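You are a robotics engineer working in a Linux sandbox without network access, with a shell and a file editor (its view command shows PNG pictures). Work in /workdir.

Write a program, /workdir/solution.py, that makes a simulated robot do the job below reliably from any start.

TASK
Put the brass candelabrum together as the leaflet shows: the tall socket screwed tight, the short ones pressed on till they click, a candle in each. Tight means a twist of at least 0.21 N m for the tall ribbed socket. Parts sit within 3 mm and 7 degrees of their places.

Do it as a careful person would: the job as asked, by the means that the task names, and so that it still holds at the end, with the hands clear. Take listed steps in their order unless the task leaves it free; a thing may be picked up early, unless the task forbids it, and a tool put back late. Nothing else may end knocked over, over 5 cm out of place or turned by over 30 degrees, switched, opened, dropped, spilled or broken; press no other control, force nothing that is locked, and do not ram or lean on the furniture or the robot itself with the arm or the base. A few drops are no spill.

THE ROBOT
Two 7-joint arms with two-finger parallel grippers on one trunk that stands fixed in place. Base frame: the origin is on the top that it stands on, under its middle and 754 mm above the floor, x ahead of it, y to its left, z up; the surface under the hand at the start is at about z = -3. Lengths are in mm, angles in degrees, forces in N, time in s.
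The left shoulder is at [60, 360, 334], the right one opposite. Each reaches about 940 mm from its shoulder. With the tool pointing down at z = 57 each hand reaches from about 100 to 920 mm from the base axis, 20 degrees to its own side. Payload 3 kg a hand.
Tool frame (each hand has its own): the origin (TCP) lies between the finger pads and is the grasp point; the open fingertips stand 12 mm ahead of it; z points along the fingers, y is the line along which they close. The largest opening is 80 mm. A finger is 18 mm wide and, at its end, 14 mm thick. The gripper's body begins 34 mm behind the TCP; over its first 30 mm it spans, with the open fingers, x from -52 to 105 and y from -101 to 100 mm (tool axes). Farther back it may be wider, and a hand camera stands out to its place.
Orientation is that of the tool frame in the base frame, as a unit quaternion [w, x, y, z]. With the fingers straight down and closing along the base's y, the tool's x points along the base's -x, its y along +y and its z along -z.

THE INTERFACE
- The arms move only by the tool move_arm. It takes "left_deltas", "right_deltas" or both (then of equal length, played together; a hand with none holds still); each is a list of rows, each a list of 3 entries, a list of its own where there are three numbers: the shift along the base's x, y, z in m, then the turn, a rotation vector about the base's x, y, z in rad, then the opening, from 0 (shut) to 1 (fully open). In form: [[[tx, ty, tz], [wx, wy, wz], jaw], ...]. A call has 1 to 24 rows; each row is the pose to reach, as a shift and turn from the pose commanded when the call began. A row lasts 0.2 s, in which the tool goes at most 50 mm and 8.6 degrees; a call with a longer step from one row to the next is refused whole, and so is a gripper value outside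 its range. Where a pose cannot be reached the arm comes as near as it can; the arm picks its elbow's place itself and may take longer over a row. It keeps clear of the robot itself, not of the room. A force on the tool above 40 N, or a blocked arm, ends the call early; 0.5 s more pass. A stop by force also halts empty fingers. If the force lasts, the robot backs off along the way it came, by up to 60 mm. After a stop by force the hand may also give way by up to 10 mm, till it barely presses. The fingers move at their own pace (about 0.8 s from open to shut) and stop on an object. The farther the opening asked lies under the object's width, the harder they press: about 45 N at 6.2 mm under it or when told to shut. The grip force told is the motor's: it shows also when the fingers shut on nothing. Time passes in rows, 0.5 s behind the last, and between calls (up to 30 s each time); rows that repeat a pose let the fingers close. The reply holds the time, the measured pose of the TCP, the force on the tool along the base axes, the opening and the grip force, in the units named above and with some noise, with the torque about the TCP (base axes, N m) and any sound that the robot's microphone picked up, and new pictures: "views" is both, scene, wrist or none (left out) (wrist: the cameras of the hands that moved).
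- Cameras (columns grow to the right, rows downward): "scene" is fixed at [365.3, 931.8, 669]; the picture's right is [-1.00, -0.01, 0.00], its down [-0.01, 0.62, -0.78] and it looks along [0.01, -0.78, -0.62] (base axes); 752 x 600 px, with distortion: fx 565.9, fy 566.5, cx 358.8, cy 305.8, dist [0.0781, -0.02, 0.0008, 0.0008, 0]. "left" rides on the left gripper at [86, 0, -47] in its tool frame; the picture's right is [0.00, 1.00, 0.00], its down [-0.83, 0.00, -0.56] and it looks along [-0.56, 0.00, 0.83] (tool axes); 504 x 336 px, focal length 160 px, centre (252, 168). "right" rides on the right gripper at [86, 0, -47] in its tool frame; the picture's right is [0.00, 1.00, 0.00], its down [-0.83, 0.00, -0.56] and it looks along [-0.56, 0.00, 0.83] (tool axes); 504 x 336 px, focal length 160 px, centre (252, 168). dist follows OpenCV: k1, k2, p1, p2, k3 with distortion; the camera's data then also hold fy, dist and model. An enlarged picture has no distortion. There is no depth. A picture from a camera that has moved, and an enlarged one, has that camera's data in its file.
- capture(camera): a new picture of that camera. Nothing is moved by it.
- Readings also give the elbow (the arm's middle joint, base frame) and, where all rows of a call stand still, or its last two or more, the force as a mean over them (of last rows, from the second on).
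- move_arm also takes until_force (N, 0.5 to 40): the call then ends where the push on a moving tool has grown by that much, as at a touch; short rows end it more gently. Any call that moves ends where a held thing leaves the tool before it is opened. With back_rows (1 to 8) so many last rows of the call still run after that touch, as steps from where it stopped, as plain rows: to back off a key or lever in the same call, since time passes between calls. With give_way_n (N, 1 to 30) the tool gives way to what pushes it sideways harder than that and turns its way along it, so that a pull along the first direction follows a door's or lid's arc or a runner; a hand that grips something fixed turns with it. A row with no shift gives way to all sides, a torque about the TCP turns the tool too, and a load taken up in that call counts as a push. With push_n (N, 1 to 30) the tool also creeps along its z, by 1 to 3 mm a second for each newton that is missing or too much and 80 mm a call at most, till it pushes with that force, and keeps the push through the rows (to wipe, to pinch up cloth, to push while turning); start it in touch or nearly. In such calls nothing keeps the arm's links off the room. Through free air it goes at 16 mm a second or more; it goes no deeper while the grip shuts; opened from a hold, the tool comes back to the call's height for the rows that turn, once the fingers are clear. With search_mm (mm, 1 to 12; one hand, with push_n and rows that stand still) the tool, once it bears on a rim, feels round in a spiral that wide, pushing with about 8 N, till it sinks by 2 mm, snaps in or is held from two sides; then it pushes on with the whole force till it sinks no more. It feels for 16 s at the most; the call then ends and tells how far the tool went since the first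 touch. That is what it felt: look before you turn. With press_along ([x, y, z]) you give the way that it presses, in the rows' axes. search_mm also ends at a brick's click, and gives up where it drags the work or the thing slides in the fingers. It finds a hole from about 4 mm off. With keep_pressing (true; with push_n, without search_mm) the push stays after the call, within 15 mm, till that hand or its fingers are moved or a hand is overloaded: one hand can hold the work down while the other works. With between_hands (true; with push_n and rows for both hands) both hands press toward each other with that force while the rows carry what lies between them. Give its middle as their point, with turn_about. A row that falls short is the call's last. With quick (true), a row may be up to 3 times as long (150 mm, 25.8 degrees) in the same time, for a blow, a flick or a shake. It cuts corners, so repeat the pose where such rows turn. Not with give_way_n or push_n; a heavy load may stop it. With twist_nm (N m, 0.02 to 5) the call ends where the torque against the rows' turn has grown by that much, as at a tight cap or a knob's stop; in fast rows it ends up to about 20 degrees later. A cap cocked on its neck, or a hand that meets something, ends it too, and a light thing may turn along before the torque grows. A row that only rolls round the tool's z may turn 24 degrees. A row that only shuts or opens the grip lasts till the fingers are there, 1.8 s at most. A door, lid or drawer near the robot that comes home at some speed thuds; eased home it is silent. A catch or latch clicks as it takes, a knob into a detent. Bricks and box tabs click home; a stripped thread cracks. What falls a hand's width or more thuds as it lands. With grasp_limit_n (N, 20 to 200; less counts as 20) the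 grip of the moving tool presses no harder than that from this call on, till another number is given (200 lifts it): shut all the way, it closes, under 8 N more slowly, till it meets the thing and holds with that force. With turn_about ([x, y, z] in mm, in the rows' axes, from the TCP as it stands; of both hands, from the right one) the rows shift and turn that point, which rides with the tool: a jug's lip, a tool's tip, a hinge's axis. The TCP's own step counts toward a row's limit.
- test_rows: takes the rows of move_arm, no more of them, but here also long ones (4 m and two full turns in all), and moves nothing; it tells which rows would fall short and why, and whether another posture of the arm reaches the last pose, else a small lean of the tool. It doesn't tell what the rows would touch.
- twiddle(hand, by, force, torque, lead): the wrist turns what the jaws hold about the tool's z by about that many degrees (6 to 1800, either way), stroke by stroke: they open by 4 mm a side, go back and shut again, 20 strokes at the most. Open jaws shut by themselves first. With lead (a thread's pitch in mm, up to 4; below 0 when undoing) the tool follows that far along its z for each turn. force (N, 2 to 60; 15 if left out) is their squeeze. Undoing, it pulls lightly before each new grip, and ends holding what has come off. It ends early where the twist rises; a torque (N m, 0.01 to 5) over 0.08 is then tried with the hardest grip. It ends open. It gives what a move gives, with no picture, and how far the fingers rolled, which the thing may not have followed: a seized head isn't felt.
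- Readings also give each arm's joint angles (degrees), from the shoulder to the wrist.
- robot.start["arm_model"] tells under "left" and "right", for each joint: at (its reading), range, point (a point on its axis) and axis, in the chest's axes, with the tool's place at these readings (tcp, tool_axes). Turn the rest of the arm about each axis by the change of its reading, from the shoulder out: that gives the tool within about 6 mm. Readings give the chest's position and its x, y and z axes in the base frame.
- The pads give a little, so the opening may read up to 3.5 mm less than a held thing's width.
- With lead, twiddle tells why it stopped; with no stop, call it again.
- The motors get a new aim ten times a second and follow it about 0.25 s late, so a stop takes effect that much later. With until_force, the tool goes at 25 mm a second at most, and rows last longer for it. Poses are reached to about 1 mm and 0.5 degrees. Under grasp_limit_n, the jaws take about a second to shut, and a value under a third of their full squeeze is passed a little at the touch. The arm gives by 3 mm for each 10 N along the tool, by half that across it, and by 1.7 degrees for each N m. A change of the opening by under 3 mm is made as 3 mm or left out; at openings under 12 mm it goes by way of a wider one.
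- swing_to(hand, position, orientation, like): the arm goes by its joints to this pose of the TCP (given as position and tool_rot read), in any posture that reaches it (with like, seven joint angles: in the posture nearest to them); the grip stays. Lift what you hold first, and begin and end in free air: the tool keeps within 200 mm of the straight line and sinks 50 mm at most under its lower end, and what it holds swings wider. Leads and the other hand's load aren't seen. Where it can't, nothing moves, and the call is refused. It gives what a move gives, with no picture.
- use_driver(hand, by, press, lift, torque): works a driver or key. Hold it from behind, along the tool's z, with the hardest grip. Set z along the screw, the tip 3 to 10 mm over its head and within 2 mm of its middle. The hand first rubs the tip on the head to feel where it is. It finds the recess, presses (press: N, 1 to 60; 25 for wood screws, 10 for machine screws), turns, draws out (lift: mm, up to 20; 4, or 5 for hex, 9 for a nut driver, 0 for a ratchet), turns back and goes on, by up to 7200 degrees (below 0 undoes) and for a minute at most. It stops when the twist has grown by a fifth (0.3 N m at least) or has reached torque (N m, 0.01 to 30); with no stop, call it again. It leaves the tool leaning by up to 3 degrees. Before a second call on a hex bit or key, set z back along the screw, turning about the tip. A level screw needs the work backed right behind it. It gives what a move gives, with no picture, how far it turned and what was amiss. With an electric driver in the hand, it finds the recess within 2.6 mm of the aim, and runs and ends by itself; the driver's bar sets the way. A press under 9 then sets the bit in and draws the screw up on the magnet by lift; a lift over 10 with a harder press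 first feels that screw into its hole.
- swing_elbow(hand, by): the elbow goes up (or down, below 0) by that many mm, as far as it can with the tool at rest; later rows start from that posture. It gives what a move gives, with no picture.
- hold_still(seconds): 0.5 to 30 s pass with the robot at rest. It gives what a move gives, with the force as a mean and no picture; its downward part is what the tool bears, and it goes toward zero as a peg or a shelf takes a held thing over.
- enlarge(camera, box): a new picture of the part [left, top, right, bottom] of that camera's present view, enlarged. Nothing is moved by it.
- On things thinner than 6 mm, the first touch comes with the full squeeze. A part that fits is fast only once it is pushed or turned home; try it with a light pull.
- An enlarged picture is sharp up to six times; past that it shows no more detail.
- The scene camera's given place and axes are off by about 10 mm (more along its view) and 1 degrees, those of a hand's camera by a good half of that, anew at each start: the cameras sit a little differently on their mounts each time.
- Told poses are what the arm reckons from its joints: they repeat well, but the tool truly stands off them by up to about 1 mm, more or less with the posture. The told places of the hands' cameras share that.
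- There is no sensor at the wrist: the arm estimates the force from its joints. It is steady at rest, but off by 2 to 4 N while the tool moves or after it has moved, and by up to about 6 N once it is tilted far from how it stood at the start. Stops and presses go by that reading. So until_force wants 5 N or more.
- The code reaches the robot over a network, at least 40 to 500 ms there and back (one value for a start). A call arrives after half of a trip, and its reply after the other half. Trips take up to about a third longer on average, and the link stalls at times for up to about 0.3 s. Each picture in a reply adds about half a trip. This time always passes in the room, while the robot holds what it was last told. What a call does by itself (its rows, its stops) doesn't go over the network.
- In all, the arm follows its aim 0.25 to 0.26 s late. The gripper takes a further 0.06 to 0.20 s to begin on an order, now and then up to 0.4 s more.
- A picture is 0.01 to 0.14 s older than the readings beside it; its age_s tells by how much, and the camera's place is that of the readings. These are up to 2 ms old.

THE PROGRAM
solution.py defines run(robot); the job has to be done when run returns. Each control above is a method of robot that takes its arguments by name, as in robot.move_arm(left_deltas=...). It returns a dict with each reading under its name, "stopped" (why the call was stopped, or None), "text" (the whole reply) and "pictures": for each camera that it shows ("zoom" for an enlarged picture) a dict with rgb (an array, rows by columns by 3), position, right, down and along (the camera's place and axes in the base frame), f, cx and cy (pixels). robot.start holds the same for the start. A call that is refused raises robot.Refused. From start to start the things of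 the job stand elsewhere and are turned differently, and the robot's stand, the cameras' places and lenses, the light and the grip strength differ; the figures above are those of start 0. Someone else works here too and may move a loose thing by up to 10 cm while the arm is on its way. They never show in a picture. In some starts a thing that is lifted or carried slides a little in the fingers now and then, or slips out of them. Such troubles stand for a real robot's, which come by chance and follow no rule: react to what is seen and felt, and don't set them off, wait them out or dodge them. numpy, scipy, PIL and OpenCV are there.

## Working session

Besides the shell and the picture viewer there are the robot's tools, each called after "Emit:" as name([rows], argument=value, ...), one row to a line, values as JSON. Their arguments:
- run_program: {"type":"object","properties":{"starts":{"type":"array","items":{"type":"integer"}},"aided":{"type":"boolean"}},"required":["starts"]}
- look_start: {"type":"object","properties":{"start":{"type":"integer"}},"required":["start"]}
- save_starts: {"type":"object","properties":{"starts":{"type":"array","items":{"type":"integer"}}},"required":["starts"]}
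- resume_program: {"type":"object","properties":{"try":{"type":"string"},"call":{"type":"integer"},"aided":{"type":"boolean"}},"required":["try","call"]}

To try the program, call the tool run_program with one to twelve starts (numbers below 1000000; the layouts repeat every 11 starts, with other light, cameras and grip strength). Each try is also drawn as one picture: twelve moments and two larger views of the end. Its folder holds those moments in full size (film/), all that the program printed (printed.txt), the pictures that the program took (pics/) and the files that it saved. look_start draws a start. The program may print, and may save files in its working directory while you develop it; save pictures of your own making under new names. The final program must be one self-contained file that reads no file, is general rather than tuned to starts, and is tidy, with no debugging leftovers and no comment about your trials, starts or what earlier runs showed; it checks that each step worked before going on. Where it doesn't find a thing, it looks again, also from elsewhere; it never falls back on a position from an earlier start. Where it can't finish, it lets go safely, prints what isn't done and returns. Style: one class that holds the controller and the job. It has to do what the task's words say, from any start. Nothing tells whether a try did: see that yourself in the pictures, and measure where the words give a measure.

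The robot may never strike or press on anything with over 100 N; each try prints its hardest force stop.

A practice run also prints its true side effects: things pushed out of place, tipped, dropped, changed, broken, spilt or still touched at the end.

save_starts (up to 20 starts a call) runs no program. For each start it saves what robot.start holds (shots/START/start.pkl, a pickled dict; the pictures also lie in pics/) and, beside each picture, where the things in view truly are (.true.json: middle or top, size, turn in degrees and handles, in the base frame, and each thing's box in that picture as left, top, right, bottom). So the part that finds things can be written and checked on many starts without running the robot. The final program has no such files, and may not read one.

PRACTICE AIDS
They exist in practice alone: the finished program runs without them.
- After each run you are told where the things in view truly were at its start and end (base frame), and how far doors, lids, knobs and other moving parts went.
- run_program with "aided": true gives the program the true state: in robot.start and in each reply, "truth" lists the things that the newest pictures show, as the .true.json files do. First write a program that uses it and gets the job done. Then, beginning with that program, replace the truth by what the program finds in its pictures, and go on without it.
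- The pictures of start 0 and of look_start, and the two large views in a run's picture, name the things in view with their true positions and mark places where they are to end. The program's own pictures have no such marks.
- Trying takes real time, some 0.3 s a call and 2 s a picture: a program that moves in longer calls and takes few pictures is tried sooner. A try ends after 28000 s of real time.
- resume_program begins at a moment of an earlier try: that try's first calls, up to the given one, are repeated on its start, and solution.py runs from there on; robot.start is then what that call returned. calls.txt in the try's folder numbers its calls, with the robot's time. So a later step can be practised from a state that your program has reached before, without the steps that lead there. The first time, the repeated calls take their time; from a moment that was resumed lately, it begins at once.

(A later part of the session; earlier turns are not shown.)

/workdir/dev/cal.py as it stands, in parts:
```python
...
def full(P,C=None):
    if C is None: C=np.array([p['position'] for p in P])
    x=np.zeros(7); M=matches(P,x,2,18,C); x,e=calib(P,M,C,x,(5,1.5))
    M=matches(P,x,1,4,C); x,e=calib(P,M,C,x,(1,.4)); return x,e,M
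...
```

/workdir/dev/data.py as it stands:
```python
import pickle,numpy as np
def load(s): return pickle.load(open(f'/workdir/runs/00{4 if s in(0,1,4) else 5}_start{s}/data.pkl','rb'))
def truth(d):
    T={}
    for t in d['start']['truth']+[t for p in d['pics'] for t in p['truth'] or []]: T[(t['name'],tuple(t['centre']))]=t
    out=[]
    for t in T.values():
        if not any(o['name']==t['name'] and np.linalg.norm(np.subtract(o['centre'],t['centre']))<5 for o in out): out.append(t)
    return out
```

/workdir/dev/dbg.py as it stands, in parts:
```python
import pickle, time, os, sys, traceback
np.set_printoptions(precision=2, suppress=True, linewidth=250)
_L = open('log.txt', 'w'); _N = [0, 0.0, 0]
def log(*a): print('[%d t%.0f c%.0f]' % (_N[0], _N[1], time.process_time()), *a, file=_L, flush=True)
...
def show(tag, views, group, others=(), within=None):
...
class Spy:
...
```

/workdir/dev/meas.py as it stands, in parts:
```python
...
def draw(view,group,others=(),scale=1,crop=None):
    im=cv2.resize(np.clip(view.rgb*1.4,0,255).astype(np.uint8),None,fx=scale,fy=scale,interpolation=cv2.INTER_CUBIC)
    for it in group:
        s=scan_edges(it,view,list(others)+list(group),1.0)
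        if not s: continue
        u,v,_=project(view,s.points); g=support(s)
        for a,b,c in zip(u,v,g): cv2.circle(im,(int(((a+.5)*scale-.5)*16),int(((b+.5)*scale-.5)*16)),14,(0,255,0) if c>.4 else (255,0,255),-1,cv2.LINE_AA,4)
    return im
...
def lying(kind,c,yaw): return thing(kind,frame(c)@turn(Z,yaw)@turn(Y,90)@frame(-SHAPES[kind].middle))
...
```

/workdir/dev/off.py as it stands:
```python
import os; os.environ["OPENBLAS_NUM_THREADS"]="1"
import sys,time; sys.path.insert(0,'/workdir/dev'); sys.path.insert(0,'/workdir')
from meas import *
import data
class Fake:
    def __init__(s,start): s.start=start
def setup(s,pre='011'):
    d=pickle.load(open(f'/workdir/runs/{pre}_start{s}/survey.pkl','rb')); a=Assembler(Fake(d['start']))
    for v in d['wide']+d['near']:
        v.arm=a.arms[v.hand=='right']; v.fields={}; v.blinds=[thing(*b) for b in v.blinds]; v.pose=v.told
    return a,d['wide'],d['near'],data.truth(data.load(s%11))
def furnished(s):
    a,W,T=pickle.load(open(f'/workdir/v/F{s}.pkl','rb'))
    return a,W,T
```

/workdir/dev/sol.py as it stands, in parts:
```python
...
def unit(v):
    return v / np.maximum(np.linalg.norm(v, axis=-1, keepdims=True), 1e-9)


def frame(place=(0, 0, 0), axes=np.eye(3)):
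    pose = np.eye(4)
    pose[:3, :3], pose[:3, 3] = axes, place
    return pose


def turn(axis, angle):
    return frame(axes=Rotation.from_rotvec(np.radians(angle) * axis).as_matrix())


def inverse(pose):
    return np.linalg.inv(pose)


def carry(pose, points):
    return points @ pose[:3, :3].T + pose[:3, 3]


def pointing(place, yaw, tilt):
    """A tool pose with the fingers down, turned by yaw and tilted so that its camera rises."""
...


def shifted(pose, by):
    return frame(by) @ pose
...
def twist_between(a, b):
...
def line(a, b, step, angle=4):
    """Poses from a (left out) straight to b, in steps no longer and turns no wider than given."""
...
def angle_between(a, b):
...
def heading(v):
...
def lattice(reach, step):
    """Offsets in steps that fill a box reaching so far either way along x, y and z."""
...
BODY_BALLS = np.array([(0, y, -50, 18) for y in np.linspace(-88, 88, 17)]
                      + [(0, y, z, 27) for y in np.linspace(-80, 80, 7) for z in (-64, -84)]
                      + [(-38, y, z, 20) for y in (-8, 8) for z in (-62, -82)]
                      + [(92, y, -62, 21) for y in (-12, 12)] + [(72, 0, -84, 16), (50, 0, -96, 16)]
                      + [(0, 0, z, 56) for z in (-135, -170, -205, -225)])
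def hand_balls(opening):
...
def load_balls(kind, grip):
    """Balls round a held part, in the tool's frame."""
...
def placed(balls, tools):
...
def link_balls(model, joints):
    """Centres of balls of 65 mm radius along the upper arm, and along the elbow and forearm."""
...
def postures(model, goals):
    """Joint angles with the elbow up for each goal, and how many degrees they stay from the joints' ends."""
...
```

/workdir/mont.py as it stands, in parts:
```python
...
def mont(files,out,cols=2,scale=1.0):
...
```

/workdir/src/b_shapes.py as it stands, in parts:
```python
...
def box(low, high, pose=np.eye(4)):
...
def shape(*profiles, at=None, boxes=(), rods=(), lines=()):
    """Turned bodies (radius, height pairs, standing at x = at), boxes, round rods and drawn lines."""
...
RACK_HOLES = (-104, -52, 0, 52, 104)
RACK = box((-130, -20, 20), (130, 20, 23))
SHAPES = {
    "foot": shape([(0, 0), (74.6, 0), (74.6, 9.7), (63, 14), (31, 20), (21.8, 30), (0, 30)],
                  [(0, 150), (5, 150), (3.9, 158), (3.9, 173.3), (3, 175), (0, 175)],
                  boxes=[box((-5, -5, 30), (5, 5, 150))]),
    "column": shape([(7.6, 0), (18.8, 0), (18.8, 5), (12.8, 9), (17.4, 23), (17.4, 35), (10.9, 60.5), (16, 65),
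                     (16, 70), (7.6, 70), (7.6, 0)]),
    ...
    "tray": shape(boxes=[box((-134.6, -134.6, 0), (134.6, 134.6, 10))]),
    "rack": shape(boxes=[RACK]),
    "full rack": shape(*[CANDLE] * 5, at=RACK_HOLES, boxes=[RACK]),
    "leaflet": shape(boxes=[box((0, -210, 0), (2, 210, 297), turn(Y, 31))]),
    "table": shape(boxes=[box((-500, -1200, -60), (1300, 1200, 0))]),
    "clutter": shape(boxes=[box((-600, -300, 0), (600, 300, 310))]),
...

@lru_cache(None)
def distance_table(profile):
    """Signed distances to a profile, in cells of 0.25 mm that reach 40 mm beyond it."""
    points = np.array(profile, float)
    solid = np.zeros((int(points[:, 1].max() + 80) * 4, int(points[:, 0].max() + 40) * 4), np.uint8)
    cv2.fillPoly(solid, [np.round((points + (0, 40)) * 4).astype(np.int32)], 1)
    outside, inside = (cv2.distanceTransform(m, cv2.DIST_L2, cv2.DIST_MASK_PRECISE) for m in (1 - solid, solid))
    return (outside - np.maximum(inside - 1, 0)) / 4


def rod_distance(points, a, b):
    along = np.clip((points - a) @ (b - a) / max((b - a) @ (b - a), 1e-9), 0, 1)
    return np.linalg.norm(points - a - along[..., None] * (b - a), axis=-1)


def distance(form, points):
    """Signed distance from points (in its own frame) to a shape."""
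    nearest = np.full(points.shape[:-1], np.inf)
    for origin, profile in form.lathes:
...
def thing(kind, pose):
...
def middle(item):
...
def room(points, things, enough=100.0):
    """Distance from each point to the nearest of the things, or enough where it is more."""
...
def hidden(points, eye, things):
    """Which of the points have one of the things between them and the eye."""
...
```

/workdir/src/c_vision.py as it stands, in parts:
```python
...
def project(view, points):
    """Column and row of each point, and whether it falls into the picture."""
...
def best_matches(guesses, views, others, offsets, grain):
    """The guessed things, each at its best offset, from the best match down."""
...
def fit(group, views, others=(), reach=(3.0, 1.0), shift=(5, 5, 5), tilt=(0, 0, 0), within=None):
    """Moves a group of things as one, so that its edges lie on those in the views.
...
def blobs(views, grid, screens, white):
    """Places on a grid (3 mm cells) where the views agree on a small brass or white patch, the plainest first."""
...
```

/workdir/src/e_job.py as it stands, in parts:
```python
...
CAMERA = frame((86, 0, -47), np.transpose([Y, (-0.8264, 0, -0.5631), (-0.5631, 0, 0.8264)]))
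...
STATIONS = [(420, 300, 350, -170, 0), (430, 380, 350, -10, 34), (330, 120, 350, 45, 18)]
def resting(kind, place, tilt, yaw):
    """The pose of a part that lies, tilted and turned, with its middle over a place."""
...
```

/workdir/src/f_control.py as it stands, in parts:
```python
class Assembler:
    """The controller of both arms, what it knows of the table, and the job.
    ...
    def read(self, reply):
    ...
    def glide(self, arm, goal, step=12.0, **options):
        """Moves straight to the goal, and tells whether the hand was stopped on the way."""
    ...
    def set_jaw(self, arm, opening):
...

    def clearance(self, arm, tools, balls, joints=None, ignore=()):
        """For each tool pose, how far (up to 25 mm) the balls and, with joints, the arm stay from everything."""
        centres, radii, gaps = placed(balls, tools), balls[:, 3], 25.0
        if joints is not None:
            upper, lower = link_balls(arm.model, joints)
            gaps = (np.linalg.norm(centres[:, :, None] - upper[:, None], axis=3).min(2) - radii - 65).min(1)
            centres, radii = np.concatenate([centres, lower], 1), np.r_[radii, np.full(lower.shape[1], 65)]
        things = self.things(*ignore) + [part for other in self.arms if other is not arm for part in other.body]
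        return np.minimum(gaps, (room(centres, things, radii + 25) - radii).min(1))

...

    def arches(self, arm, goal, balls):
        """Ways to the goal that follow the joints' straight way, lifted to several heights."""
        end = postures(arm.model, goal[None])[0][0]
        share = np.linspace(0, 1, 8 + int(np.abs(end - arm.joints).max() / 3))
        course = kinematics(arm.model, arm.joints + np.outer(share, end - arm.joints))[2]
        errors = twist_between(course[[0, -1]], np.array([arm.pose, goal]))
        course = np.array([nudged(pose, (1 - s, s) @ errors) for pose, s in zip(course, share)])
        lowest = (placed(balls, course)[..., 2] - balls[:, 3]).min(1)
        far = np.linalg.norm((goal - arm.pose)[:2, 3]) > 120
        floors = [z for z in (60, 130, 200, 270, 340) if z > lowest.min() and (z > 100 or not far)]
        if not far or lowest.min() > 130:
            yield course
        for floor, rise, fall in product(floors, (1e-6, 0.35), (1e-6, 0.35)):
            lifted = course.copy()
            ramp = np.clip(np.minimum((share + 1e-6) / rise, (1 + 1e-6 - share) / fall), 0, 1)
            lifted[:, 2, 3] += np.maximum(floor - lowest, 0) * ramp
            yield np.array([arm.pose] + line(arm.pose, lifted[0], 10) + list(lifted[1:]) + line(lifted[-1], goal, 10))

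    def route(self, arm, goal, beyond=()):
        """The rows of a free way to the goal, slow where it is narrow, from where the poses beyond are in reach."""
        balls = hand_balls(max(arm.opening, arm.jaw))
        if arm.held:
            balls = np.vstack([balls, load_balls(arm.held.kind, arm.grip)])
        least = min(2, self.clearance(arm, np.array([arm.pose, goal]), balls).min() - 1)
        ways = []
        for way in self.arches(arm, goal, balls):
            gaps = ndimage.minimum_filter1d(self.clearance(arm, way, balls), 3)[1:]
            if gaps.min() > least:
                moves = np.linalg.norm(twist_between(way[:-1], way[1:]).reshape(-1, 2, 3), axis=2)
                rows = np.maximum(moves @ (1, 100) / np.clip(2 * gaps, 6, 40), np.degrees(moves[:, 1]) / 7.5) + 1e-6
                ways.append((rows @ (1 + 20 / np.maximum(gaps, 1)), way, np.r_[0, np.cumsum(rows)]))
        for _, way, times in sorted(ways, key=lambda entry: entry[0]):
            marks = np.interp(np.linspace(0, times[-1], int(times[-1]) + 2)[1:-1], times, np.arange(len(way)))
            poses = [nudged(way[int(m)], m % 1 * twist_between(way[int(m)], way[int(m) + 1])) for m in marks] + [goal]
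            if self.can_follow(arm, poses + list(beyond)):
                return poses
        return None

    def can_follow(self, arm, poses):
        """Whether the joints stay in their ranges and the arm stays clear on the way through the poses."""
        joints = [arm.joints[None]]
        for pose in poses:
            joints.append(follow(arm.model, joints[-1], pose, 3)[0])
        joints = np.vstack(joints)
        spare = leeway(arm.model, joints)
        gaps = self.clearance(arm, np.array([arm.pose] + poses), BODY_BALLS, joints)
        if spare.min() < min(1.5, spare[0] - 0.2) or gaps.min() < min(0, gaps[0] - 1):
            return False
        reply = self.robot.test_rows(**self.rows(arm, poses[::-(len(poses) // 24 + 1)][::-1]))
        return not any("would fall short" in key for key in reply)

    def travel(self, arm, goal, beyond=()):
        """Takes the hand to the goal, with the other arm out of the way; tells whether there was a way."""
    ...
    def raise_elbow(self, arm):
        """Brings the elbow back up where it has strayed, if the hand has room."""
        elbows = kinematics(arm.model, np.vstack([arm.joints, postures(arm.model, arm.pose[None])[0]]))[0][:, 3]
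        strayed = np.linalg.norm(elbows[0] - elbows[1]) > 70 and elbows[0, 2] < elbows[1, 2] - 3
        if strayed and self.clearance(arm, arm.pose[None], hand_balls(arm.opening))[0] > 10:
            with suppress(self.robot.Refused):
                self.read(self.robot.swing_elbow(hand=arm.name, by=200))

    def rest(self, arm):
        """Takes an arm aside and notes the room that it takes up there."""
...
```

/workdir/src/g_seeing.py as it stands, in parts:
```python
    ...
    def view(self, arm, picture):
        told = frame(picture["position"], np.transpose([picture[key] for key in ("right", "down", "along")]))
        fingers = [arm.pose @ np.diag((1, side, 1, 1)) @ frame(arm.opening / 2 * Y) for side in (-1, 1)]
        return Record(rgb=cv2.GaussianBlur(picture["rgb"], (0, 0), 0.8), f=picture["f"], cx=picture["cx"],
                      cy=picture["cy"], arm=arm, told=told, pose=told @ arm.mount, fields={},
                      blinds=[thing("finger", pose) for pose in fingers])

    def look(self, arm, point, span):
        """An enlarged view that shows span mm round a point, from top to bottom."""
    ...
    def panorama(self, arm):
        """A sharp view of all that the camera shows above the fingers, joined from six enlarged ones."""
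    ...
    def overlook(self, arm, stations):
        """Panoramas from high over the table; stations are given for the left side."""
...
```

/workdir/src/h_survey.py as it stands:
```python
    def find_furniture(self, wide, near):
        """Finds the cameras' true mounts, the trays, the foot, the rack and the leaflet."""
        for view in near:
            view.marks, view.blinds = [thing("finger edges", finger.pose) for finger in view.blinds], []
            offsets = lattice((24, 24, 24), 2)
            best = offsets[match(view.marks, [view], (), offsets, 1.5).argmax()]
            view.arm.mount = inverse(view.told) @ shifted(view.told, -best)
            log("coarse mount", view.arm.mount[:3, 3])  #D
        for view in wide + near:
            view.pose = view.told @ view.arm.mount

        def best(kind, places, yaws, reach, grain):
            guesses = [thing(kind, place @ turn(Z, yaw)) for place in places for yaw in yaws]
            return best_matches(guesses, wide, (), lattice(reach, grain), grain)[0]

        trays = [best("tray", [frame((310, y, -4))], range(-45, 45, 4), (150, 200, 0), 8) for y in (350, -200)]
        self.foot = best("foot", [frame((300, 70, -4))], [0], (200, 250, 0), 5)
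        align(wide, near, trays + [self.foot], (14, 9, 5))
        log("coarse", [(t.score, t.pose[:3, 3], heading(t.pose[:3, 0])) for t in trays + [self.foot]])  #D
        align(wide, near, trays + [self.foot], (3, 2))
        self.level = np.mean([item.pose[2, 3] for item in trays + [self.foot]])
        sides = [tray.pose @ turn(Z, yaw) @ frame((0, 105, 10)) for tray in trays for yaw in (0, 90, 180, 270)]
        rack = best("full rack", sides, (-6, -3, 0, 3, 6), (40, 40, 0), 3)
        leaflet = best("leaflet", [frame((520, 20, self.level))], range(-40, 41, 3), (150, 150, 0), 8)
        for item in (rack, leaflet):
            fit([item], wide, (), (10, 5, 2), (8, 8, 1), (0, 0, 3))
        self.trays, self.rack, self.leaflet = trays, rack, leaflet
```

```bash
cd /workdir && python3 - <<'E'
p='src/f_control.py'; s=open(p).read()
a=s.index('    def clearance('); b=s.index('    def arches(')
s=s[:a]+'''    def gaps(self, arm, tools, balls, joints=None, ignore=()):
        """For each tool pose, how far (up to 25 mm) each ball and, with joints, the arm stays from everything."""
        centres, radii, own = placed(balls, tools), balls[:, 3], np.zeros((len(tools), 0))
        if joints is not None:
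            upper, lower = link_balls(arm.model, joints)
            body = placed(BODY_BALLS, tools)[:, :, None]
            own = (np.linalg.norm(body - upper[:, None], axis=3).min(2) - BODY_BALLS[:, 3] - 65).min(1, initial=25)
            centres, radii = np.concatenate([centres, lower], 1), np.r_[radii, np.full(lower.shape[1], 65)]
        things = self.things(*ignore) + [part for other in self.arms if other is not arm for part in other.body]
        return np.c_[room(centres, things, radii + 25) - radii, own]

    def clearance(self, arm, tools, balls, joints=None, ignore=()):
        return self.gaps(arm, np.array(tools), balls, joints, ignore).min(1)

    def ease(self, arm, tools, balls, ignore=()):
        """A cost for standing in each pose: low with room and far from the joints' ends, infinite if impossible."""
        cost = np.full(len(tools), np.inf)
        for some in np.array_split(np.arange(len(tools)), 1 + len(tools) // 500):
            some = some[self.clearance(arm, tools[some], balls, ignore=ignore) > 1]
            if len(some):
                joints, spare = postures(arm.model, tools[some])
                gaps = self.gaps(arm, tools[some], balls, joints, ignore)
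                good = (spare > 2) & (gaps.min(1) > 1)
                cost[some[good]] = (15 / spare[good] + 3 * np.linalg.norm(1 / gaps[good] - 1 / 25, axis=1)
                                    + np.abs(joints - arm.joints)[good].max(1) / 300)
        return cost

'''+s[b:]
s=s.replace("self.clearance(arm, np.array([arm.pose, goal]), balls)","self.clearance(arm, [arm.pose, goal], balls)").replace("self.clearance(arm, np.array([arm.pose] + poses), BODY","self.clearance(arm, [arm.pose] + poses, BODY").replace("self.clearance(arm, arm.pose[None], hand","self.clearance(arm, [arm.pose], hand")
s=s.replace('''        balls = hand_balls(max(arm.opening, arm.jaw))
        if arm.held:
            balls = np.vstack([balls, load_balls(arm.held.kind, arm.grip)])
''','''        balls = self.bulk(arm)
''')
s=s.replace('''    def gaps(self''','''    @staticmethod
    def bulk(arm):
        """Balls round a hand as it is now, with what it holds."""
        load = [load_balls(arm.held.kind, arm.grip)] if arm.held else []
        return np.vstack([hand_balls(max(arm.opening, arm.jaw))] + load)

    def gaps(self''')
open(p,'w').write(s)

p='src/b_shapes.py'; s=open(p).read()
s=s.replace('''    "table": shape(''','''    "leaflet room": shape(boxes=[box((-12, -225, 0), (150, 225, 312), turn(Y, 30))]),
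    "table": shape(''').replace('"rack": shape(boxes=[RACK]),','"rack": shape(boxes=[RACK, box((-130, -20, 0), (-120, 20, 20)), box((120, -20, 0), (130, 20, 20))]),')
open(p,'w').write(s)

p='src/h_survey.py'; s=open(p).read()
a=s.index('        self.level =')
s=s[:a]+'''        level = self.foot.pose[2, 3]
        sides = [tray.pose @ turn(Z, yaw) @ frame((0, 100, 11)) for tray in trays for yaw in (0, 90, 180, 270)]
        rack = best("full rack", sides, (-3, 0, 3), (40, 40, 0), 3)
        leaflet = best("leaflet", [frame((520, 0, level))], range(-45, 46, 3), (150, 200, 0), 8)
        for item in (rack, leaflet):
            fit([item], wide, (), (10, 5, 2), (8, 8, 1), (0, 0, 3))
        for tray, side in zip(trays, (1, -1)):
            tray.pose[2, 3] += 0.8  # its rounded edges show lower than its top
            self.fixtures.append(thing("clutter", tray.pose @ frame(side * (SHAPES["tray"].radius + 510) * Y)))
        self.trays, self.built = trays, [self.foot]
        self.fixtures += trays + [thing("table", frame(level * Z)), thing("rack", rack.pose),
                                  thing("leaflet room", leaflet.pose)]
        candles = [thing("candle", rack.pose @ frame(x * X)) for x in RACK_HOLES]
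        self.loose = [candle for candle in candles if fit([candle], wide, candles + self.screens()) > 0.45]
        show("furniture", wide[1::3], trays + [self.foot, rack, leaflet])  #D

    def survey(self):
        """Looks over the table with both hands and finds everything on it."""
        unknown = [thing("clutter", frame((600, y, 0))) for y in (-600, 0, 600)]
        self.fixtures += unknown
        wide, near = [], []
        for arm in self.arms:
            arm.jaw = 40.0
            self.glide(arm, shifted(arm.pose, (400 - arm.pose[2, 3]) * Z), 40)
        for arm in self.arms[::-1]:
            wide += self.overlook(arm, STATIONS)
            near.append(self.look(arm, arm.pose[:3, 3], 100))
        self.rest(self.arms[0])
        self.find_furniture(wide, near)
        self.fixtures = [item for item in self.fixtures if item not in unknown]
        self.search(wide, *WORK_AREA)

'''
open(p,'w').write(s)

p='src/e_job.py'; s=open(p).read()
a=s.index('# count'); b=s.index('CAMERA')
s=s[:a]+'''# count: how many there are; rests: the tilts at which it can lie; holds: heights of the TCP on its axis, each
# with the width that the fingers meet there; lean: how far the hand may lean from its axis while it is fitted.

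PARTS = {
    "column": Record(count=1, rests=(0, 92.5, 180), holds=((73, 32), (29, 35)), lean=60),
    "arm": Record(count=2, rests=(0,), holds=((15.5, 32),), lean=15),
    "ball": Record(count=1, rests=(0, 54, 90), holds=((17, 36),), lean=60),
    "pan": Record(count=5, rests=(0, 22, 180), holds=((14.5, 44), (15.7, 44)), lean=35),
    "tall socket": Record(count=1, rests=(0, 90, 180), holds=((46, 30),), lean=0),
    "short socket": Record(count=4, rests=(0, 90, 180), holds=((33, 30),), lean=0),
    "candle": Record(count=5, rests=(0, 90), holds=((79, 21), (65, 21)), lean=60),
}
LEANS = (0, 15, 25, 35, 45, 52, 60, 75, 90, 105, 120, 135)
PLAY = 8  # the fingers open by so much more than a part's width
WORK_AREA = np.array((260, 90, 0)), (290, 600, 0)
'''+s[b:]
s+='''@lru_cache(None)
def grips(kind):
    """The ways to hold a part: its pose in the tool's frame, the width between the fingers and the hand's lean."""
    form = SHAPES[kind]
    ways = [Record(pose=inverse(pointing(height * Z, 0, lean)), width=width, lean=abs(lean), cost=0.5 * rank)
            for rank, (height, width) in enumerate(PARTS[kind].holds) for lean in LEANS + tuple(-a for a in LEANS[1:])]
    if "socket" in kind:
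        ends = [frame((-11, 0, form.height / 2), np.transpose([s * Y, s * Z, X])) for s in (-1, 1)]
        ways += [Record(pose=inverse(tool), width=form.height, lean=90, cost=2) for tool in ends]
    return [way for way in ways if (room(BODY_BALLS[:, :3], [thing(kind, way.pose)]) > BODY_BALLS[:, 3]).all()]


def spins(kind):
    """Turns about its axis that leave a part looking the same."""
    return np.array([turn(Z, angle) for angle in range(0, 360, 180 if kind == "arm" else 15)])


'''
open(p,'w').write(s)
E
cat > src/i_search.py <<'E'
    def screens(self, *but):
        """The things that can hide a part."""
        return [item for item in self.things(*but) if item.kind not in ("table", "tray", "clutter")]

    def ground(self, places):
        """The height of the table or tray under each place."""
        gaps = np.array([np.abs(carry(inverse(tray.pose), places))[..., :2].max(-1) for tray in self.trays])
        heights = np.array([tray.pose[2, 3] for tray in self.trays])
        return heights[gaps.argmin(0)] + SHAPES["tray"].height * (gaps.min(0) < SHAPES["tray"].radius)

    def missing(self):
        known = [item.kind for item in self.loose + self.built + [arm.held for arm in self.arms if arm.held]]
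        return [kind for kind, part in PARTS.items() if known.count(kind) < part.count]

    def refit(self, item, views):
        """Corrects the pose of a loose part by the views, and gives the share of its edges that they bear out."""
        others = self.screens(item)
        score = fit([item], views, others, (4, 2, 1), (3, 3, 1.5), (5, 5, 8))
        place = np.r_[middle(item)[:2], self.ground(middle(item))]
        for tilt in PARTS[item.kind].rests:
            flat = resting(item.kind, place, tilt, heading(item.pose[:3, 0]))
            if angle_between(flat[:3, 2], item.pose[:3, 2]) < 5 and abs(flat[2, 3] - item.pose[2, 3]) < 3:
                item.pose = flat
                return fit([item], views, others, (1.5, 1), (2, 2, 0.5), (0.1, 0.1, 3))
        return score

    def identify(self, place, views, kinds):
        """The part of one of these kinds that the views show near a place, if there is one."""
        views = [view for view in views if project(view, place)[2]
                 and not hidden(place[None] + 10 * Z, view.pose[:3, 3], self.screens() + view.blinds)[0]]
        views = sorted(views, key=lambda view: np.linalg.norm(view.pose[:3, 3] - place))[:4]
        if len(views) < 2:
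            return None
        heights = set(np.round(self.ground(place + lattice((20, 20, 0), 20))))
        found = []
        for kind in kinds:
            grain = 3.5 if kind == "arm" else 1.8
            guesses = [thing(kind, resting(kind, np.r_[place[:2], z], tilt, yaw))
                       for tilt in PARTS[kind].rests for z in heights
                       for yaw in (range(0, 180, 6) if kind == "arm" else range(0, 360, 15 if tilt % 180 else 360))]
            found += best_matches(guesses, views[:3], (), lattice((20, 20, 0), grain + 0.2), grain)[:3]
        for item in found:
            item.score = (item.score + 3 * self.refit(item, views)) / 4 if item.score > 0.25 else 0
        best = max(found, key=lambda item: item.score)
        log("identify", place, best.kind, "%.2f" % best.score, middle(best), best.pose[:3, 2])  #D
        return best if best.score > 0.5 and room(middle(best), self.screens()) > 5 else None

    def search(self, views, centre, reach):
        """Adds the missing parts that the views show within reach of a place."""
        grid = centre + lattice(reach, 3).reshape(2 * (reach[0] // 3) + 1, -1, 3)
        grid[..., 2] = self.ground(grid) + 8
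        for white in {kind == "candle" for kind in self.missing()}:
            for _, place in blobs(views, grid, self.screens(), white):
                kinds = [kind for kind in self.missing() if (kind == "candle") == white]
                if kinds and room(place, self.screens()) > 8:
                    item = self.identify(place, views, kinds)
                    self.loose += [item] if item else []

    def look_around(self, place, count=3):
        """Panoramas of a place from several sides, by the arm that is nearer."""
        arm = min(self.arms, key=lambda arm: bool(arm.held) + abs(arm.model.point[0, 1] - place[1]) / 2000)
        tools = [pointing((0, 0, 0), yaw, tilt) for yaw in range(0, 360, 30) for tilt in (-15, 5, 30, 55)]
        aims = [CAMERA @ turn(X, angle) @ frame(far * Z) for angle in (0, 20) for far in (220, 300, 400)]
        tools = np.array([shifted(tool, place - (tool @ aim)[:3, 3]) for tool in tools for aim in aims])
        sights = (tools @ CAMERA)[:, :3, 3] - place
        ring = place + lattice((30, 30, 0), 30) + 10 * Z
        cost = self.ease(arm, tools, self.bulk(arm) + (0, 0, 0, 20)) + np.linalg.norm(sights, axis=1) / 100
        cost += [8 * hidden(ring, place + sight, self.screens()).mean() for sight in sights]
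        cost[tools[:, 2, 3] < 150] = np.inf
        views = []
        while len(views) < count and np.isfinite(cost.min()):
            best = cost.argmin()
            if self.travel(arm, tools[best]):
                views.append(self.panorama(arm))
                cost += np.maximum(45 - angle_between(sights, sights[best]), 0) / 6
            cost[best] = np.inf
        return views

    def review(self, views, centre, reach):
        """Forgets the loose parts that are not where the views should show them, and searches for what is missing."""
        for item in list(self.loose):
            point = middle(item)
            good = [view for view in views if project(view, point)[2]
                    and not hidden(point[None], view.pose[:3, 3], self.screens(item) + view.blinds)[0]]
            if len(good) > 1 and (np.abs(point - centre) < reach)[:2].all() and self.refit(item, good) < 0.45:
                log("gone", item.kind, point)  #D
                self.loose.remove(item)
        self.search(views, centre, reach)
        show("review", views[:2], self.loose, self.screens())  #D

E
cat > src/j_hands.py <<'E'
    # ---------------------------------------------------------------------------- handling

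    def stances(self, arm, item, poses, ways, lift):
        """Tool poses that hold a part in each pose, by each grip and from each side, and what they cost.

        The hand must be free to draw back from there, and to rise by lift.
        """
        holds = inverse(np.array([way.pose for way in ways]))
        tools = np.array(poses)[:, None, None] @ spins(item.kind) @ holds[:, None]
        levers = (tools[..., :3, 3] - np.array([carry(pose, item.form.middle) for pose in poses])[:, None, None])
        tilts = angle_between(tools[..., :3, 2], -Z)
        cost = (tilts / 35) ** 2 + np.array([[way.cost + way.lean / 40] for way in ways])
        cost[(tilts > 66) | (np.linalg.norm(levers[..., :2], axis=-1) > 25)] = np.inf
        widths = np.array([[way.width] for way in ways])
        for (back, up, weight), width in product(((0, 0, 1), (25, 0, 0), (55, 0, 0.3), (0, lift, 0.3)), set(widths.flat)):
            alive = np.isfinite(cost) & (widths == width)
            moved = frame(up * Z) @ tools[alive] @ frame(-back * Z)
            cost[alive] += (weight + 0.01) * self.ease(arm, moved, hand_balls(width + PLAY), [item])
        return tools, cost

    def plans(self, item, targets, lean, penalties=0.0):
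        """The ways to take a part so that it can be set into one of the target poses, the best first."""
        found = []
        for arm in self.arms:
            ways = [way for way in grips(item.kind) if way.lean <= lean]
            tools, taking = (part[0] for part in self.stances(arm, item, [item.pose], ways, 20))
            usable = np.flatnonzero(np.isfinite(taking).any(1))
            if len(usable) and len(targets):
                setting = self.stances(arm, item, targets, [ways[w] for w in usable], 50)[1].min(2).T + penalties
                for w, costs in zip(usable, setting):
                    found += [Record(cost=taking[w, s] + costs.min(), arm=arm, item=item, tool=tools[w, s],
                                     width=ways[w].width, target=targets[costs.argmin()])
                              for s in np.argsort(taking[w])[:3]]
        return sorted((plan for plan in found if np.isfinite(plan.cost)), key=lambda plan: plan.cost)

    def detours(self, item):
        """Plans that set a part down on a free spot of a tray: upright if that can be done, else lying."""
        spots = np.vstack([carry(tray.pose, lattice((105, 105, 0), 35) + tray.form.height * Z) for tray in self.trays])
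        space = room(spots + 15 * Z, self.screens(item), 80)
        cost = np.linalg.norm(spots - middle(item), axis=1) / 300 + 150 / np.maximum(space, 1)
        cost += np.min([self.ease(arm, np.array([pointing(spot + 60 * Z, 0, 0) for spot in spots]), BODY_BALLS[-1:])
                        for arm in self.arms], 0)
        cost[(space < 42) | (np.linalg.norm(spots - self.foot.pose[:3, 3], axis=1) < 160)] = np.inf
        spots = [spots[i] for i in np.argsort(cost)[:10] if np.isfinite(cost[i])]
        for tilt, yaws, lean in ((0, [0], 0), (90, range(0, 360, 60), 60)):
            targets = [resting(item.kind, spot, tilt, yaw) for spot in spots for yaw in yaws]
            ways = [way for way in grips(item.kind) if way.lean == lean]
            if targets and ways and any(abs(rest - tilt) < 5 for rest in PARTS[item.kind].rests):
                again = np.min([self.stances(arm, item, targets, ways, 20)[1].min((1, 2)) for arm in self.arms], 0)
                yield from self.plans(item, targets, 180, again)[:8]

    def approach(self, arm, hover, beyond, point, span):
        """Comes to the hover pose by way of a higher one beside it; gives a view from each, or None without a way."""
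        away = unit(hover[:3, 3] - beyond[:3, 3])
        firsts = np.array([shifted(hover, back * away) @ frame(aside * Y)
                           for back, aside in ((45, 50), (45, -50), (25, 30), (25, -30), (25, 0))])
        balls = self.bulk(arm)
        least = min(4, self.clearance(arm, [hover], balls)[0] - 0.5)
        cost = self.ease(arm, firsts, balls) + (0, 0, 1, 1, 3)
        for best in np.argsort(cost)[:np.isfinite(cost).sum()]:
            down = line(firsts[best], hover, 12)
            if self.clearance(arm, down, balls).min() > least and self.travel(arm, firsts[best], down + [beyond]):
                first = self.look(arm, point, span)
                self.glide(arm, hover)
                return [first, self.look(arm, point, span)]
        return None

    def take(self, plans):
        """Picks up a part by the first of the plans to which there is a way, and gives that plan."""
        for plan in plans:
            arm, item = plan.arm, plan.item
            log("plan", item.kind, arm.name, "%.1f" % plan.cost, plan.tool[:3, 3], "z", plan.tool[:3, 2], "x", plan.tool[:3, 0], "to", plan.target[:3, 3], plan.target[:3, 2])  #D
            hold = inverse(item.pose) @ plan.tool
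            load = load_balls(item.kind, inverse(hold))
            back = frame((np.min(load[:, 2] - load[:, 3]) - 20) * Z)
            arm.jaw = plan.width + PLAY
            views = self.approach(arm, plan.tool @ back, plan.tool, middle(item), 2 * item.form.half.max() + 40)
            if not views:
                continue
            before = middle(item)
            score = self.refit(item, views)
            log("refit %.2f" % score, middle(item) - before, item.pose[:3, 2])  #D
            show("take " + item.kind, views, [item], self.screens())  #D
            if score < 0.45:
                self.loose.remove(item)
                raise RuntimeError(f"the {item.kind} is not where it was")
            tool = item.pose @ hold
            self.glide(arm, tool @ back, 5)
            if self.glide(arm, tool, 4, until_force=8):
                if np.linalg.norm((arm.pose - tool)[:3, 3]) > 3:
                    raise RuntimeError(f"the fingers met something on their way to the {item.kind}")
                self.glide(arm, shifted(arm.pose, Z))
            self.set_jaw(arm, 0)
            if not -4.5 < arm.opening - plan.width < 2.5:
                raise RuntimeError(f"the fingers did not close on the {item.kind}")
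            self.loose.remove(item)
            arm.held, arm.grip = item, inverse(arm.pose) @ item.pose
            self.withdraw(arm)
            return plan
        return None

    def withdraw(self, arm):
        """Lifts a held part till it is free, or draws the empty hand back till it is."""
        way = Z if arm.held else -arm.pose[:3, 2]
        poses = [shifted(arm.pose, far * way) for far in range(20, 170, 10)]
        balls = load_balls(arm.held.kind, arm.grip) if arm.held else np.vstack([hand_balls(0), self.bulk(arm)])
        balls = balls[balls[:, 2] > -10] if not arm.held else balls
        self.glide(arm, poses[np.argmax(self.clearance(arm, poses, balls) > 8)], 8)

    def measure_grip(self, arm):
        """Finds how the held part sits between the fingers now."""
        item = thing(arm.held.kind, arm.grip)
        view = self.look(arm, carry(arm.pose, middle(item)), 2 * item.form.half.max() + 35)
        for each in [view] + view.blinds:
            each.pose = inverse(arm.pose) @ each.pose
        item.pose[1, 3] -= middle(item)[1]
        guesses = [thing(item.kind, turn(Y, angle) @ item.pose) for angle in range(-24, 25, 4)]
        guesses = [item] + best_matches(guesses, [view], (), lattice((10, 0, 14), 1), 1)[:2]
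        for guess in guesses:
            guess.score = fit([guess], [view], (), (3, 1.5, 1), (2, 0.3, 2), (0.5, 4, 4 if item.kind == "arm" else 0.5))
        item.score += 0.04
        best = max(guesses, key=lambda guess: guess.score)
        log("grip", np.array([g.score for g in guesses]), twist_between(arm.grip, best.pose) * np.repeat((1, 57.3), 3))  #D
        show("grip " + item.kind, [view], [best])  #D
        if best.score < 0.35:
            raise RuntimeError(f"the {item.kind} is not seen in the hand")
        arm.grip = best.pose

    def bring(self, arm, targets, height, point):
        """Carries the held part to height mm over one of the targets; gives the target as turned, and views of point."""
        way = Record(pose=arm.grip, width=arm.opening + 1, lean=0, cost=0)
        tools, cost = self.stances(arm, arm.held, targets, [way], 50)
        tools, cost = tools.reshape(-1, 4, 4), (cost + np.arange(len(targets))[:, None, None]).ravel()
        for best in np.argsort(cost)[:min(np.isfinite(cost).sum(), 8)]:
            hover = shifted(tools[best], (targets[0][2, 3] + height - (tools[best] @ arm.grip)[2, 3]) * Z)
            log("bring %.1f" % cost[best], tools[best][:3, 3], tools[best][:3, 2], tools[best][:3, 0])  #D
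            views = self.approach(arm, hover, tools[best], point, 80)
            if views:
                return tools[best] @ arm.grip, views
        raise RuntimeError(f"there is no way to bring the {arm.held.kind} to its place")

    def let_go(self, arm):
        """Opens the fingers and draws them back; the part is loose again, where the hand left it."""
        item, arm.held = arm.held, None
        item.pose = arm.pose @ arm.grip
        self.loose.append(item)
        self.set_jaw(arm, arm.opening + PLAY + 1)
        self.withdraw(arm)
        return item

    def set_down(self, arm, target):
        """Stands or lays the held part on a tray."""
        target, _ = self.bring(arm, [target], 15, target[:3, 3])
        self.measure_grip(arm)
        tool = target @ inverse(arm.grip)
        self.glide(arm, shifted(tool, 5 * Z), 5)
        self.glide(arm, shifted(tool, -3 * Z), 1, until_force=5)
        self.let_go(arm).pose = target

E
cat > src/k_job.py <<'E'
    # --------------------------------------------------------------------------------- job

    def fetch(self, kind, targets):
        """Gets a part into a hand so that it can be set into one of the targets, and gives that arm."""
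        for _ in range(6):
            items = [item for item in self.loose if item.kind == kind]
            if not items:
                raise RuntimeError(f"no {kind} is in sight")
            plans = [plan for item in items for plan in self.plans(item, targets, PARTS[kind].lean)[:6]]
            plan = self.take(sorted(plans, key=lambda plan: plan.cost))
            if plan:
                return plan.arm
            plan = self.take(plan for item in items for plan in self.detours(item))
            if not plan:
                raise RuntimeError(f"no {kind} can be grasped")
            self.set_down(plan.arm, plan.target)
        raise RuntimeError(f"the {kind} does not stay upright")

    def aim(self, arm, seat, targets):
        """Brings the held part just over its seat, by what the camera shows of both; gives the pose to lower it to."""
        tip = carry(seat.base.pose @ seat.offset, seat.depth * Z)
        target, views = self.bring(arm, targets, seat.depth + 12, tip - 10 * Z)
        self.measure_grip(arm)
        for view in views:
            view.blinds.append(thing(arm.held.kind, view.tool @ arm.grip))
        base = thing(seat.base.kind, seat.base.pose)
        score = fit([base], views, self.screens(seat.base), (5, 2, 1), (3, 3, 1), within=(tip - 10 * Z, 32))
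        shift = (base.pose - seat.base.pose)[:3, 3]
        log("aim %.2f" % score, shift)  #D
        show("aim " + arm.held.kind, views, [base], self.screens(seat.base), (tip - 10 * Z, 32))  #D
        if score < 0.4:
            raise RuntimeError(f"the place for the {arm.held.kind} is not where it was")
        return shifted(target, shift)

    def add(self, kind, seat):
        pose = seat.base.pose @ seat.offset
        targets = [shifted(pose, short * Z) for short in range(0, 60, 5) if short < max(seat.depth - 35, 1)]
        arm = self.fetch(kind, targets)
        target = self.aim(arm, seat, targets)
        tool = target @ inverse(arm.grip)
        entry = (pose[2, 3] + seat.depth - target[2, 3]) * Z
        self.glide(arm, shifted(tool, entry + 7 * Z), 3)
        self.glide(arm, shifted(tool, entry + 3 * Z), 2)
        log("off", twist_between(tool, arm.pose) * np.repeat((1, 57.3), 3))  #D
        self.glide(arm, shifted(tool, -Z), 2, until_force=7)
        log("end", twist_between(tool, arm.pose) * np.repeat((1, 57.3), 3))  #D
        if "socket" in kind or arm.pose[2, 3] - tool[2, 3] > 2:
            raise RuntimeError("stop here")
        item = self.let_go(arm)
        self.loose.remove(item)
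        item.pose = pose
        self.built.append(item)
        return item

    def find_square(self):
        """Finds how the foot's square stem is turned, from close by."""
        arm, point = self.arms[0], carry(self.foot.pose, 148 * Z)
        views = []
        for yaw in (-30, 15, 60):
            tool = pointing((0, 0, 0), yaw, 0)
            if self.travel(arm, shifted(tool, point - carry(tool, np.array((25, 0, 70))))):
                views.append(self.look(arm, point, 50))
        guesses = [thing("foot", frame(self.foot.pose[:3, 3]) @ turn(Z, yaw)) for yaw in range(-45, 45, 10)]
        for guess in guesses:
            guess.score = fit([guess], views, (), (3, 1, 0.6), (2, 2, 1), (0, 0, 6), (point, 30))
        log("square", [(round(heading(g.pose[:3, 0]), 1), round(g.score, 2)) for g in guesses])  #D
        self.foot.pose = max(guesses, key=lambda guess: guess.score).pose
        show("square", views, [self.foot], (), (point, 30))  #D

    def run(self):
        self.survey()
        self.find_square()
        for kind, height, yaw in (("column", 30, 0), ("arm", 100, 0), ("arm", 116, 90), ("ball", 132, 0), ("pan", 162, 0), ("tall socket", 165, 0)):
            self.add(kind, Record(base=self.foot, offset=frame(height * Z) @ turn(Z, yaw), depth=175 - height))


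def run(robot):
    robot = Spy(robot)  #D
    Assembler(robot).run()
E
sed -i 's/cy=picture\["cy"\], arm=arm, told=told,/cy=picture["cy"], arm=arm, tool=arm.pose, told=told,/' src/g_seeing.py
sed -i 's/^np.set_printoptions(precision=2, suppress=True, linewidth=250)/np.set_printoptions(precision=2, suppress=True, linewidth=250, legacy="1.25")/' dev/dbg.py
echo "log({k: v for k, v in os.environ.items() if 'THREADS' in k})" >> dev/dbg.py
python3 build.py dev/dbg.py; cd dev; cat > t6.py <<'E'
from off import *
sol.log=lambda*a:0
for s in map(int,sys.argv[1:]):
    a,W,N,T=setup(s); t=time.time(); a.find_furniture(W,N); a.search(W,*WORK_AREA)
    err=[min(np.linalg.norm(middle(i)-x['centre']) for i in a.loose) for x in T if 'foot' not in x['name']]
    print(s,'%.0fs'%(time.time()-t),'missing',a.missing(),'maxerr %.1f'%max(err),'scores',np.sort([i.score for i in a.loose if i.kind!='candle'])[:4],[(i.kind[:5],round(angle_between(i.pose[:3,2],Z))) for i in a.loose if round(angle_between(i.pose[:3,2],Z))!=(90 if 'sock' in i.kind else 0)])
    for v in W: v.fields={}
    pickle.dump((a,W,T),open(f'/workdir/v/F{s}.pkl','wb'))
E
python3 t6.py 0 1 2 3 4 > /tmp/a & python3 t6.py 5 6 7 8 9 10 > /tmp/b; wait; cat /tmp/a /tmp/b
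```

```text
0 46s missing ['arm'] maxerr 133.9 scores [0.61 0.61 0.62 0.63] []
1 41s missing ['arm', 'tall socket'] maxerr 86.9 scores [0.53 0.55 0.57 0.61] [('short', 101), ('pan', 22), ('short', 0)]
2 24s missing [] maxerr 2.8 scores [0.58 0.59 0.59 0.59] [('ball', 90), ('pan', 22)]
3 27s missing [] maxerr 1.2 scores [0.56 0.58 0.59 0.6 ] []
4 28s missing [] maxerr 1.7 scores [0.6  0.62 0.63 0.64] [('pan', 22)]
5 35s missing [] maxerr 1.7 scores [0.6  0.6  0.61 0.63] [('ball', 90), ('pan', 17)]
6 27s missing [] maxerr 1.5 scores [0.55 0.59 0.59 0.6 ] []
7 28s missing [] maxerr 2.2 scores [0.55 0.56 0.58 0.59] [('pan', 20), ('pan', 22), ('short', 0), ('ball', 10)]
8 29s missing [] maxerr 1.8 scores [0.57 0.59 0.59 0.6 ] [('pan', 19), ('short', 89), ('pan', 25)]
9 36s missing ['ball'] maxerr 92.4 scores [0.57 0.57 0.57 0.59] [('pan', 19)]
10 36s missing ['arm'] maxerr 62.2 scores [0.5  0.52 0.56 0.58] [('colum', 92)]
```

```bash
cd /workdir/dev; cat > t7.py <<'E'
from off import *
ims=[]
def crop(a,W,p,n=3):
    p=np.array(p,float); vs=sorted([v for v in W if project(v,p)[2]],key=lambda v:np.linalg.norm(v.pose[:3,3]-p))[:n]
    for v in vs:
        u,w,_=project(v,p); im=np.pad(draw(v,[i for i in a.loose if np.linalg.norm(middle(i)-p)<90],a.screens(),2),((150,150),(150,150),(0,0))); ims.append(im[int(2*w):int(2*w)+300,int(2*u):int(2*u)+300])
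for s in (0,1,9,10):
    a,W,T=furnished(s)
    for x in T:
        if 'foot' not in x['name'] and min(np.linalg.norm(middle(i)-x['centre']) for i in a.loose)>5:
            p=np.array(x['centre']); g=p+lattice((60,60,0),3).reshape(41,41,3); g[...,2]=a.ground(g)+8
            print(s,x['name'],x['centre'],x['tilt'],[(round(b[0],2),b[1][:2].tolist(),round(float(room(b[1],a.screens())))) for b in blobs(W,g,a.screens(),False)],[(int(project(v,p)[2]),int(hidden(p[None],v.pose[:3,3],a.screens()+v.blinds)[0])) for v in W])
            if 'arm' not in x['name']: crop(a,W,p)
    for i in a.loose:
        if i.kind!='candle' and i.score<.555: print(s,i.kind,middle(i),i.score); crop(a,W,middle(i))
mont.mont(ims,'/workdir/v/a.png',6)
E
python3 t7.py | sed 's/np.float64//g'
```

```text
0 curved arm [449.0, 358.0, 21.0] 0 [((0.39), [509.0, 334.0], 100), ((0.38), [509.0, 382.0], 100), ((0.22), [449.0, 349.0], 100), ((0.22), [389.0, 361.0], 53), ((0.19), [389.0, 397.0], 43), ((0.14), [458.0, 418.0], 100), ((0.12), [440.0, 298.0], 100)] [(1, 0), (1, 0), (0, 0), (0, 0), (0, 0), (1, 0)]
0 curved arm [388.0, 367.0, 21.0] 0 [((0.27), [328.0, 403.0], 5), ((0.22), [448.0, 349.0], 100), ((0.22), [388.0, 361.0], 52), ((0.12), [379.0, 307.0], 64), ((0.12), [394.0, 427.0], 50)] [(1, 0), (1, 0), (1, 0), (1, 0), (0, 0), (0, 0)]
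1 curved arm [439.0, 387.0, 20.0] 0 [((0.4), [499.0, 360.0], 97), ((0.38), [499.0, 411.0], 93), ((0.22), [439.0, 381.0], 46), ((0.15), [379.0, 447.0], 10), ((0.14), [448.0, 447.0], 57), ((0.12), [430.0, 327.0], 57), ((0.12), [379.0, 378.0], 0)] [(1, 0), (1, 0), (0, 0), (0, 0), (0, 0), (1, 0)]
1 tall ribbed socket [424.0, -234.0, 11.0] 90 [((0.25), [424.0, -240.0], 6), ((0.09), [379.0, -174.0], 12), ((0.08), [370.0, -228.0], 10), ((0.06), [484.0, -294.0], 27), ((0.05), [364.0, -294.0], 7), ((0.05), [448.0, -174.0], 1)] [(1, 0), (1, 0), (1, 0), (1, 0), (1, 0), (1, 0)]
1 pan [314.16 431.25  10.08] 0.5494150752954696
1 arm [377.52 396.07  19.9 ] 0.5260674217618947
9 brass ball [188.0, 529.0, 16.0] 26 [((0.26), [191.0, 532.0], 70), ((0.09), [173.0, 589.0], 100), ((0.06), [128.0, 469.0], 30)] [(1, 0), (1, 0), (1, 0), (1, 0), (0, 0), (0, 0)]
10 curved arm [440.0, 369.0, 23.0] 0 [((0.37), [500.0, 345.0], 96), ((0.35), [500.0, 384.0], 92), ((0.24), [440.0, 363.0], 46), ((0.15), [455.0, 429.0], 57), ((0.15), [383.0, 369.0], 0), ((0.12), [425.0, 309.0], 56), ((0.11), [380.0, 426.0], 9)] [(1, 0), (1, 0), (0, 1), (0, 0), (0, 0), (1, 0)]
10 pan [319.69 424.59  12.59] 0.5215510288750203
10 arm [379.6  384.03  22.59] 0.5048976324234619
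```

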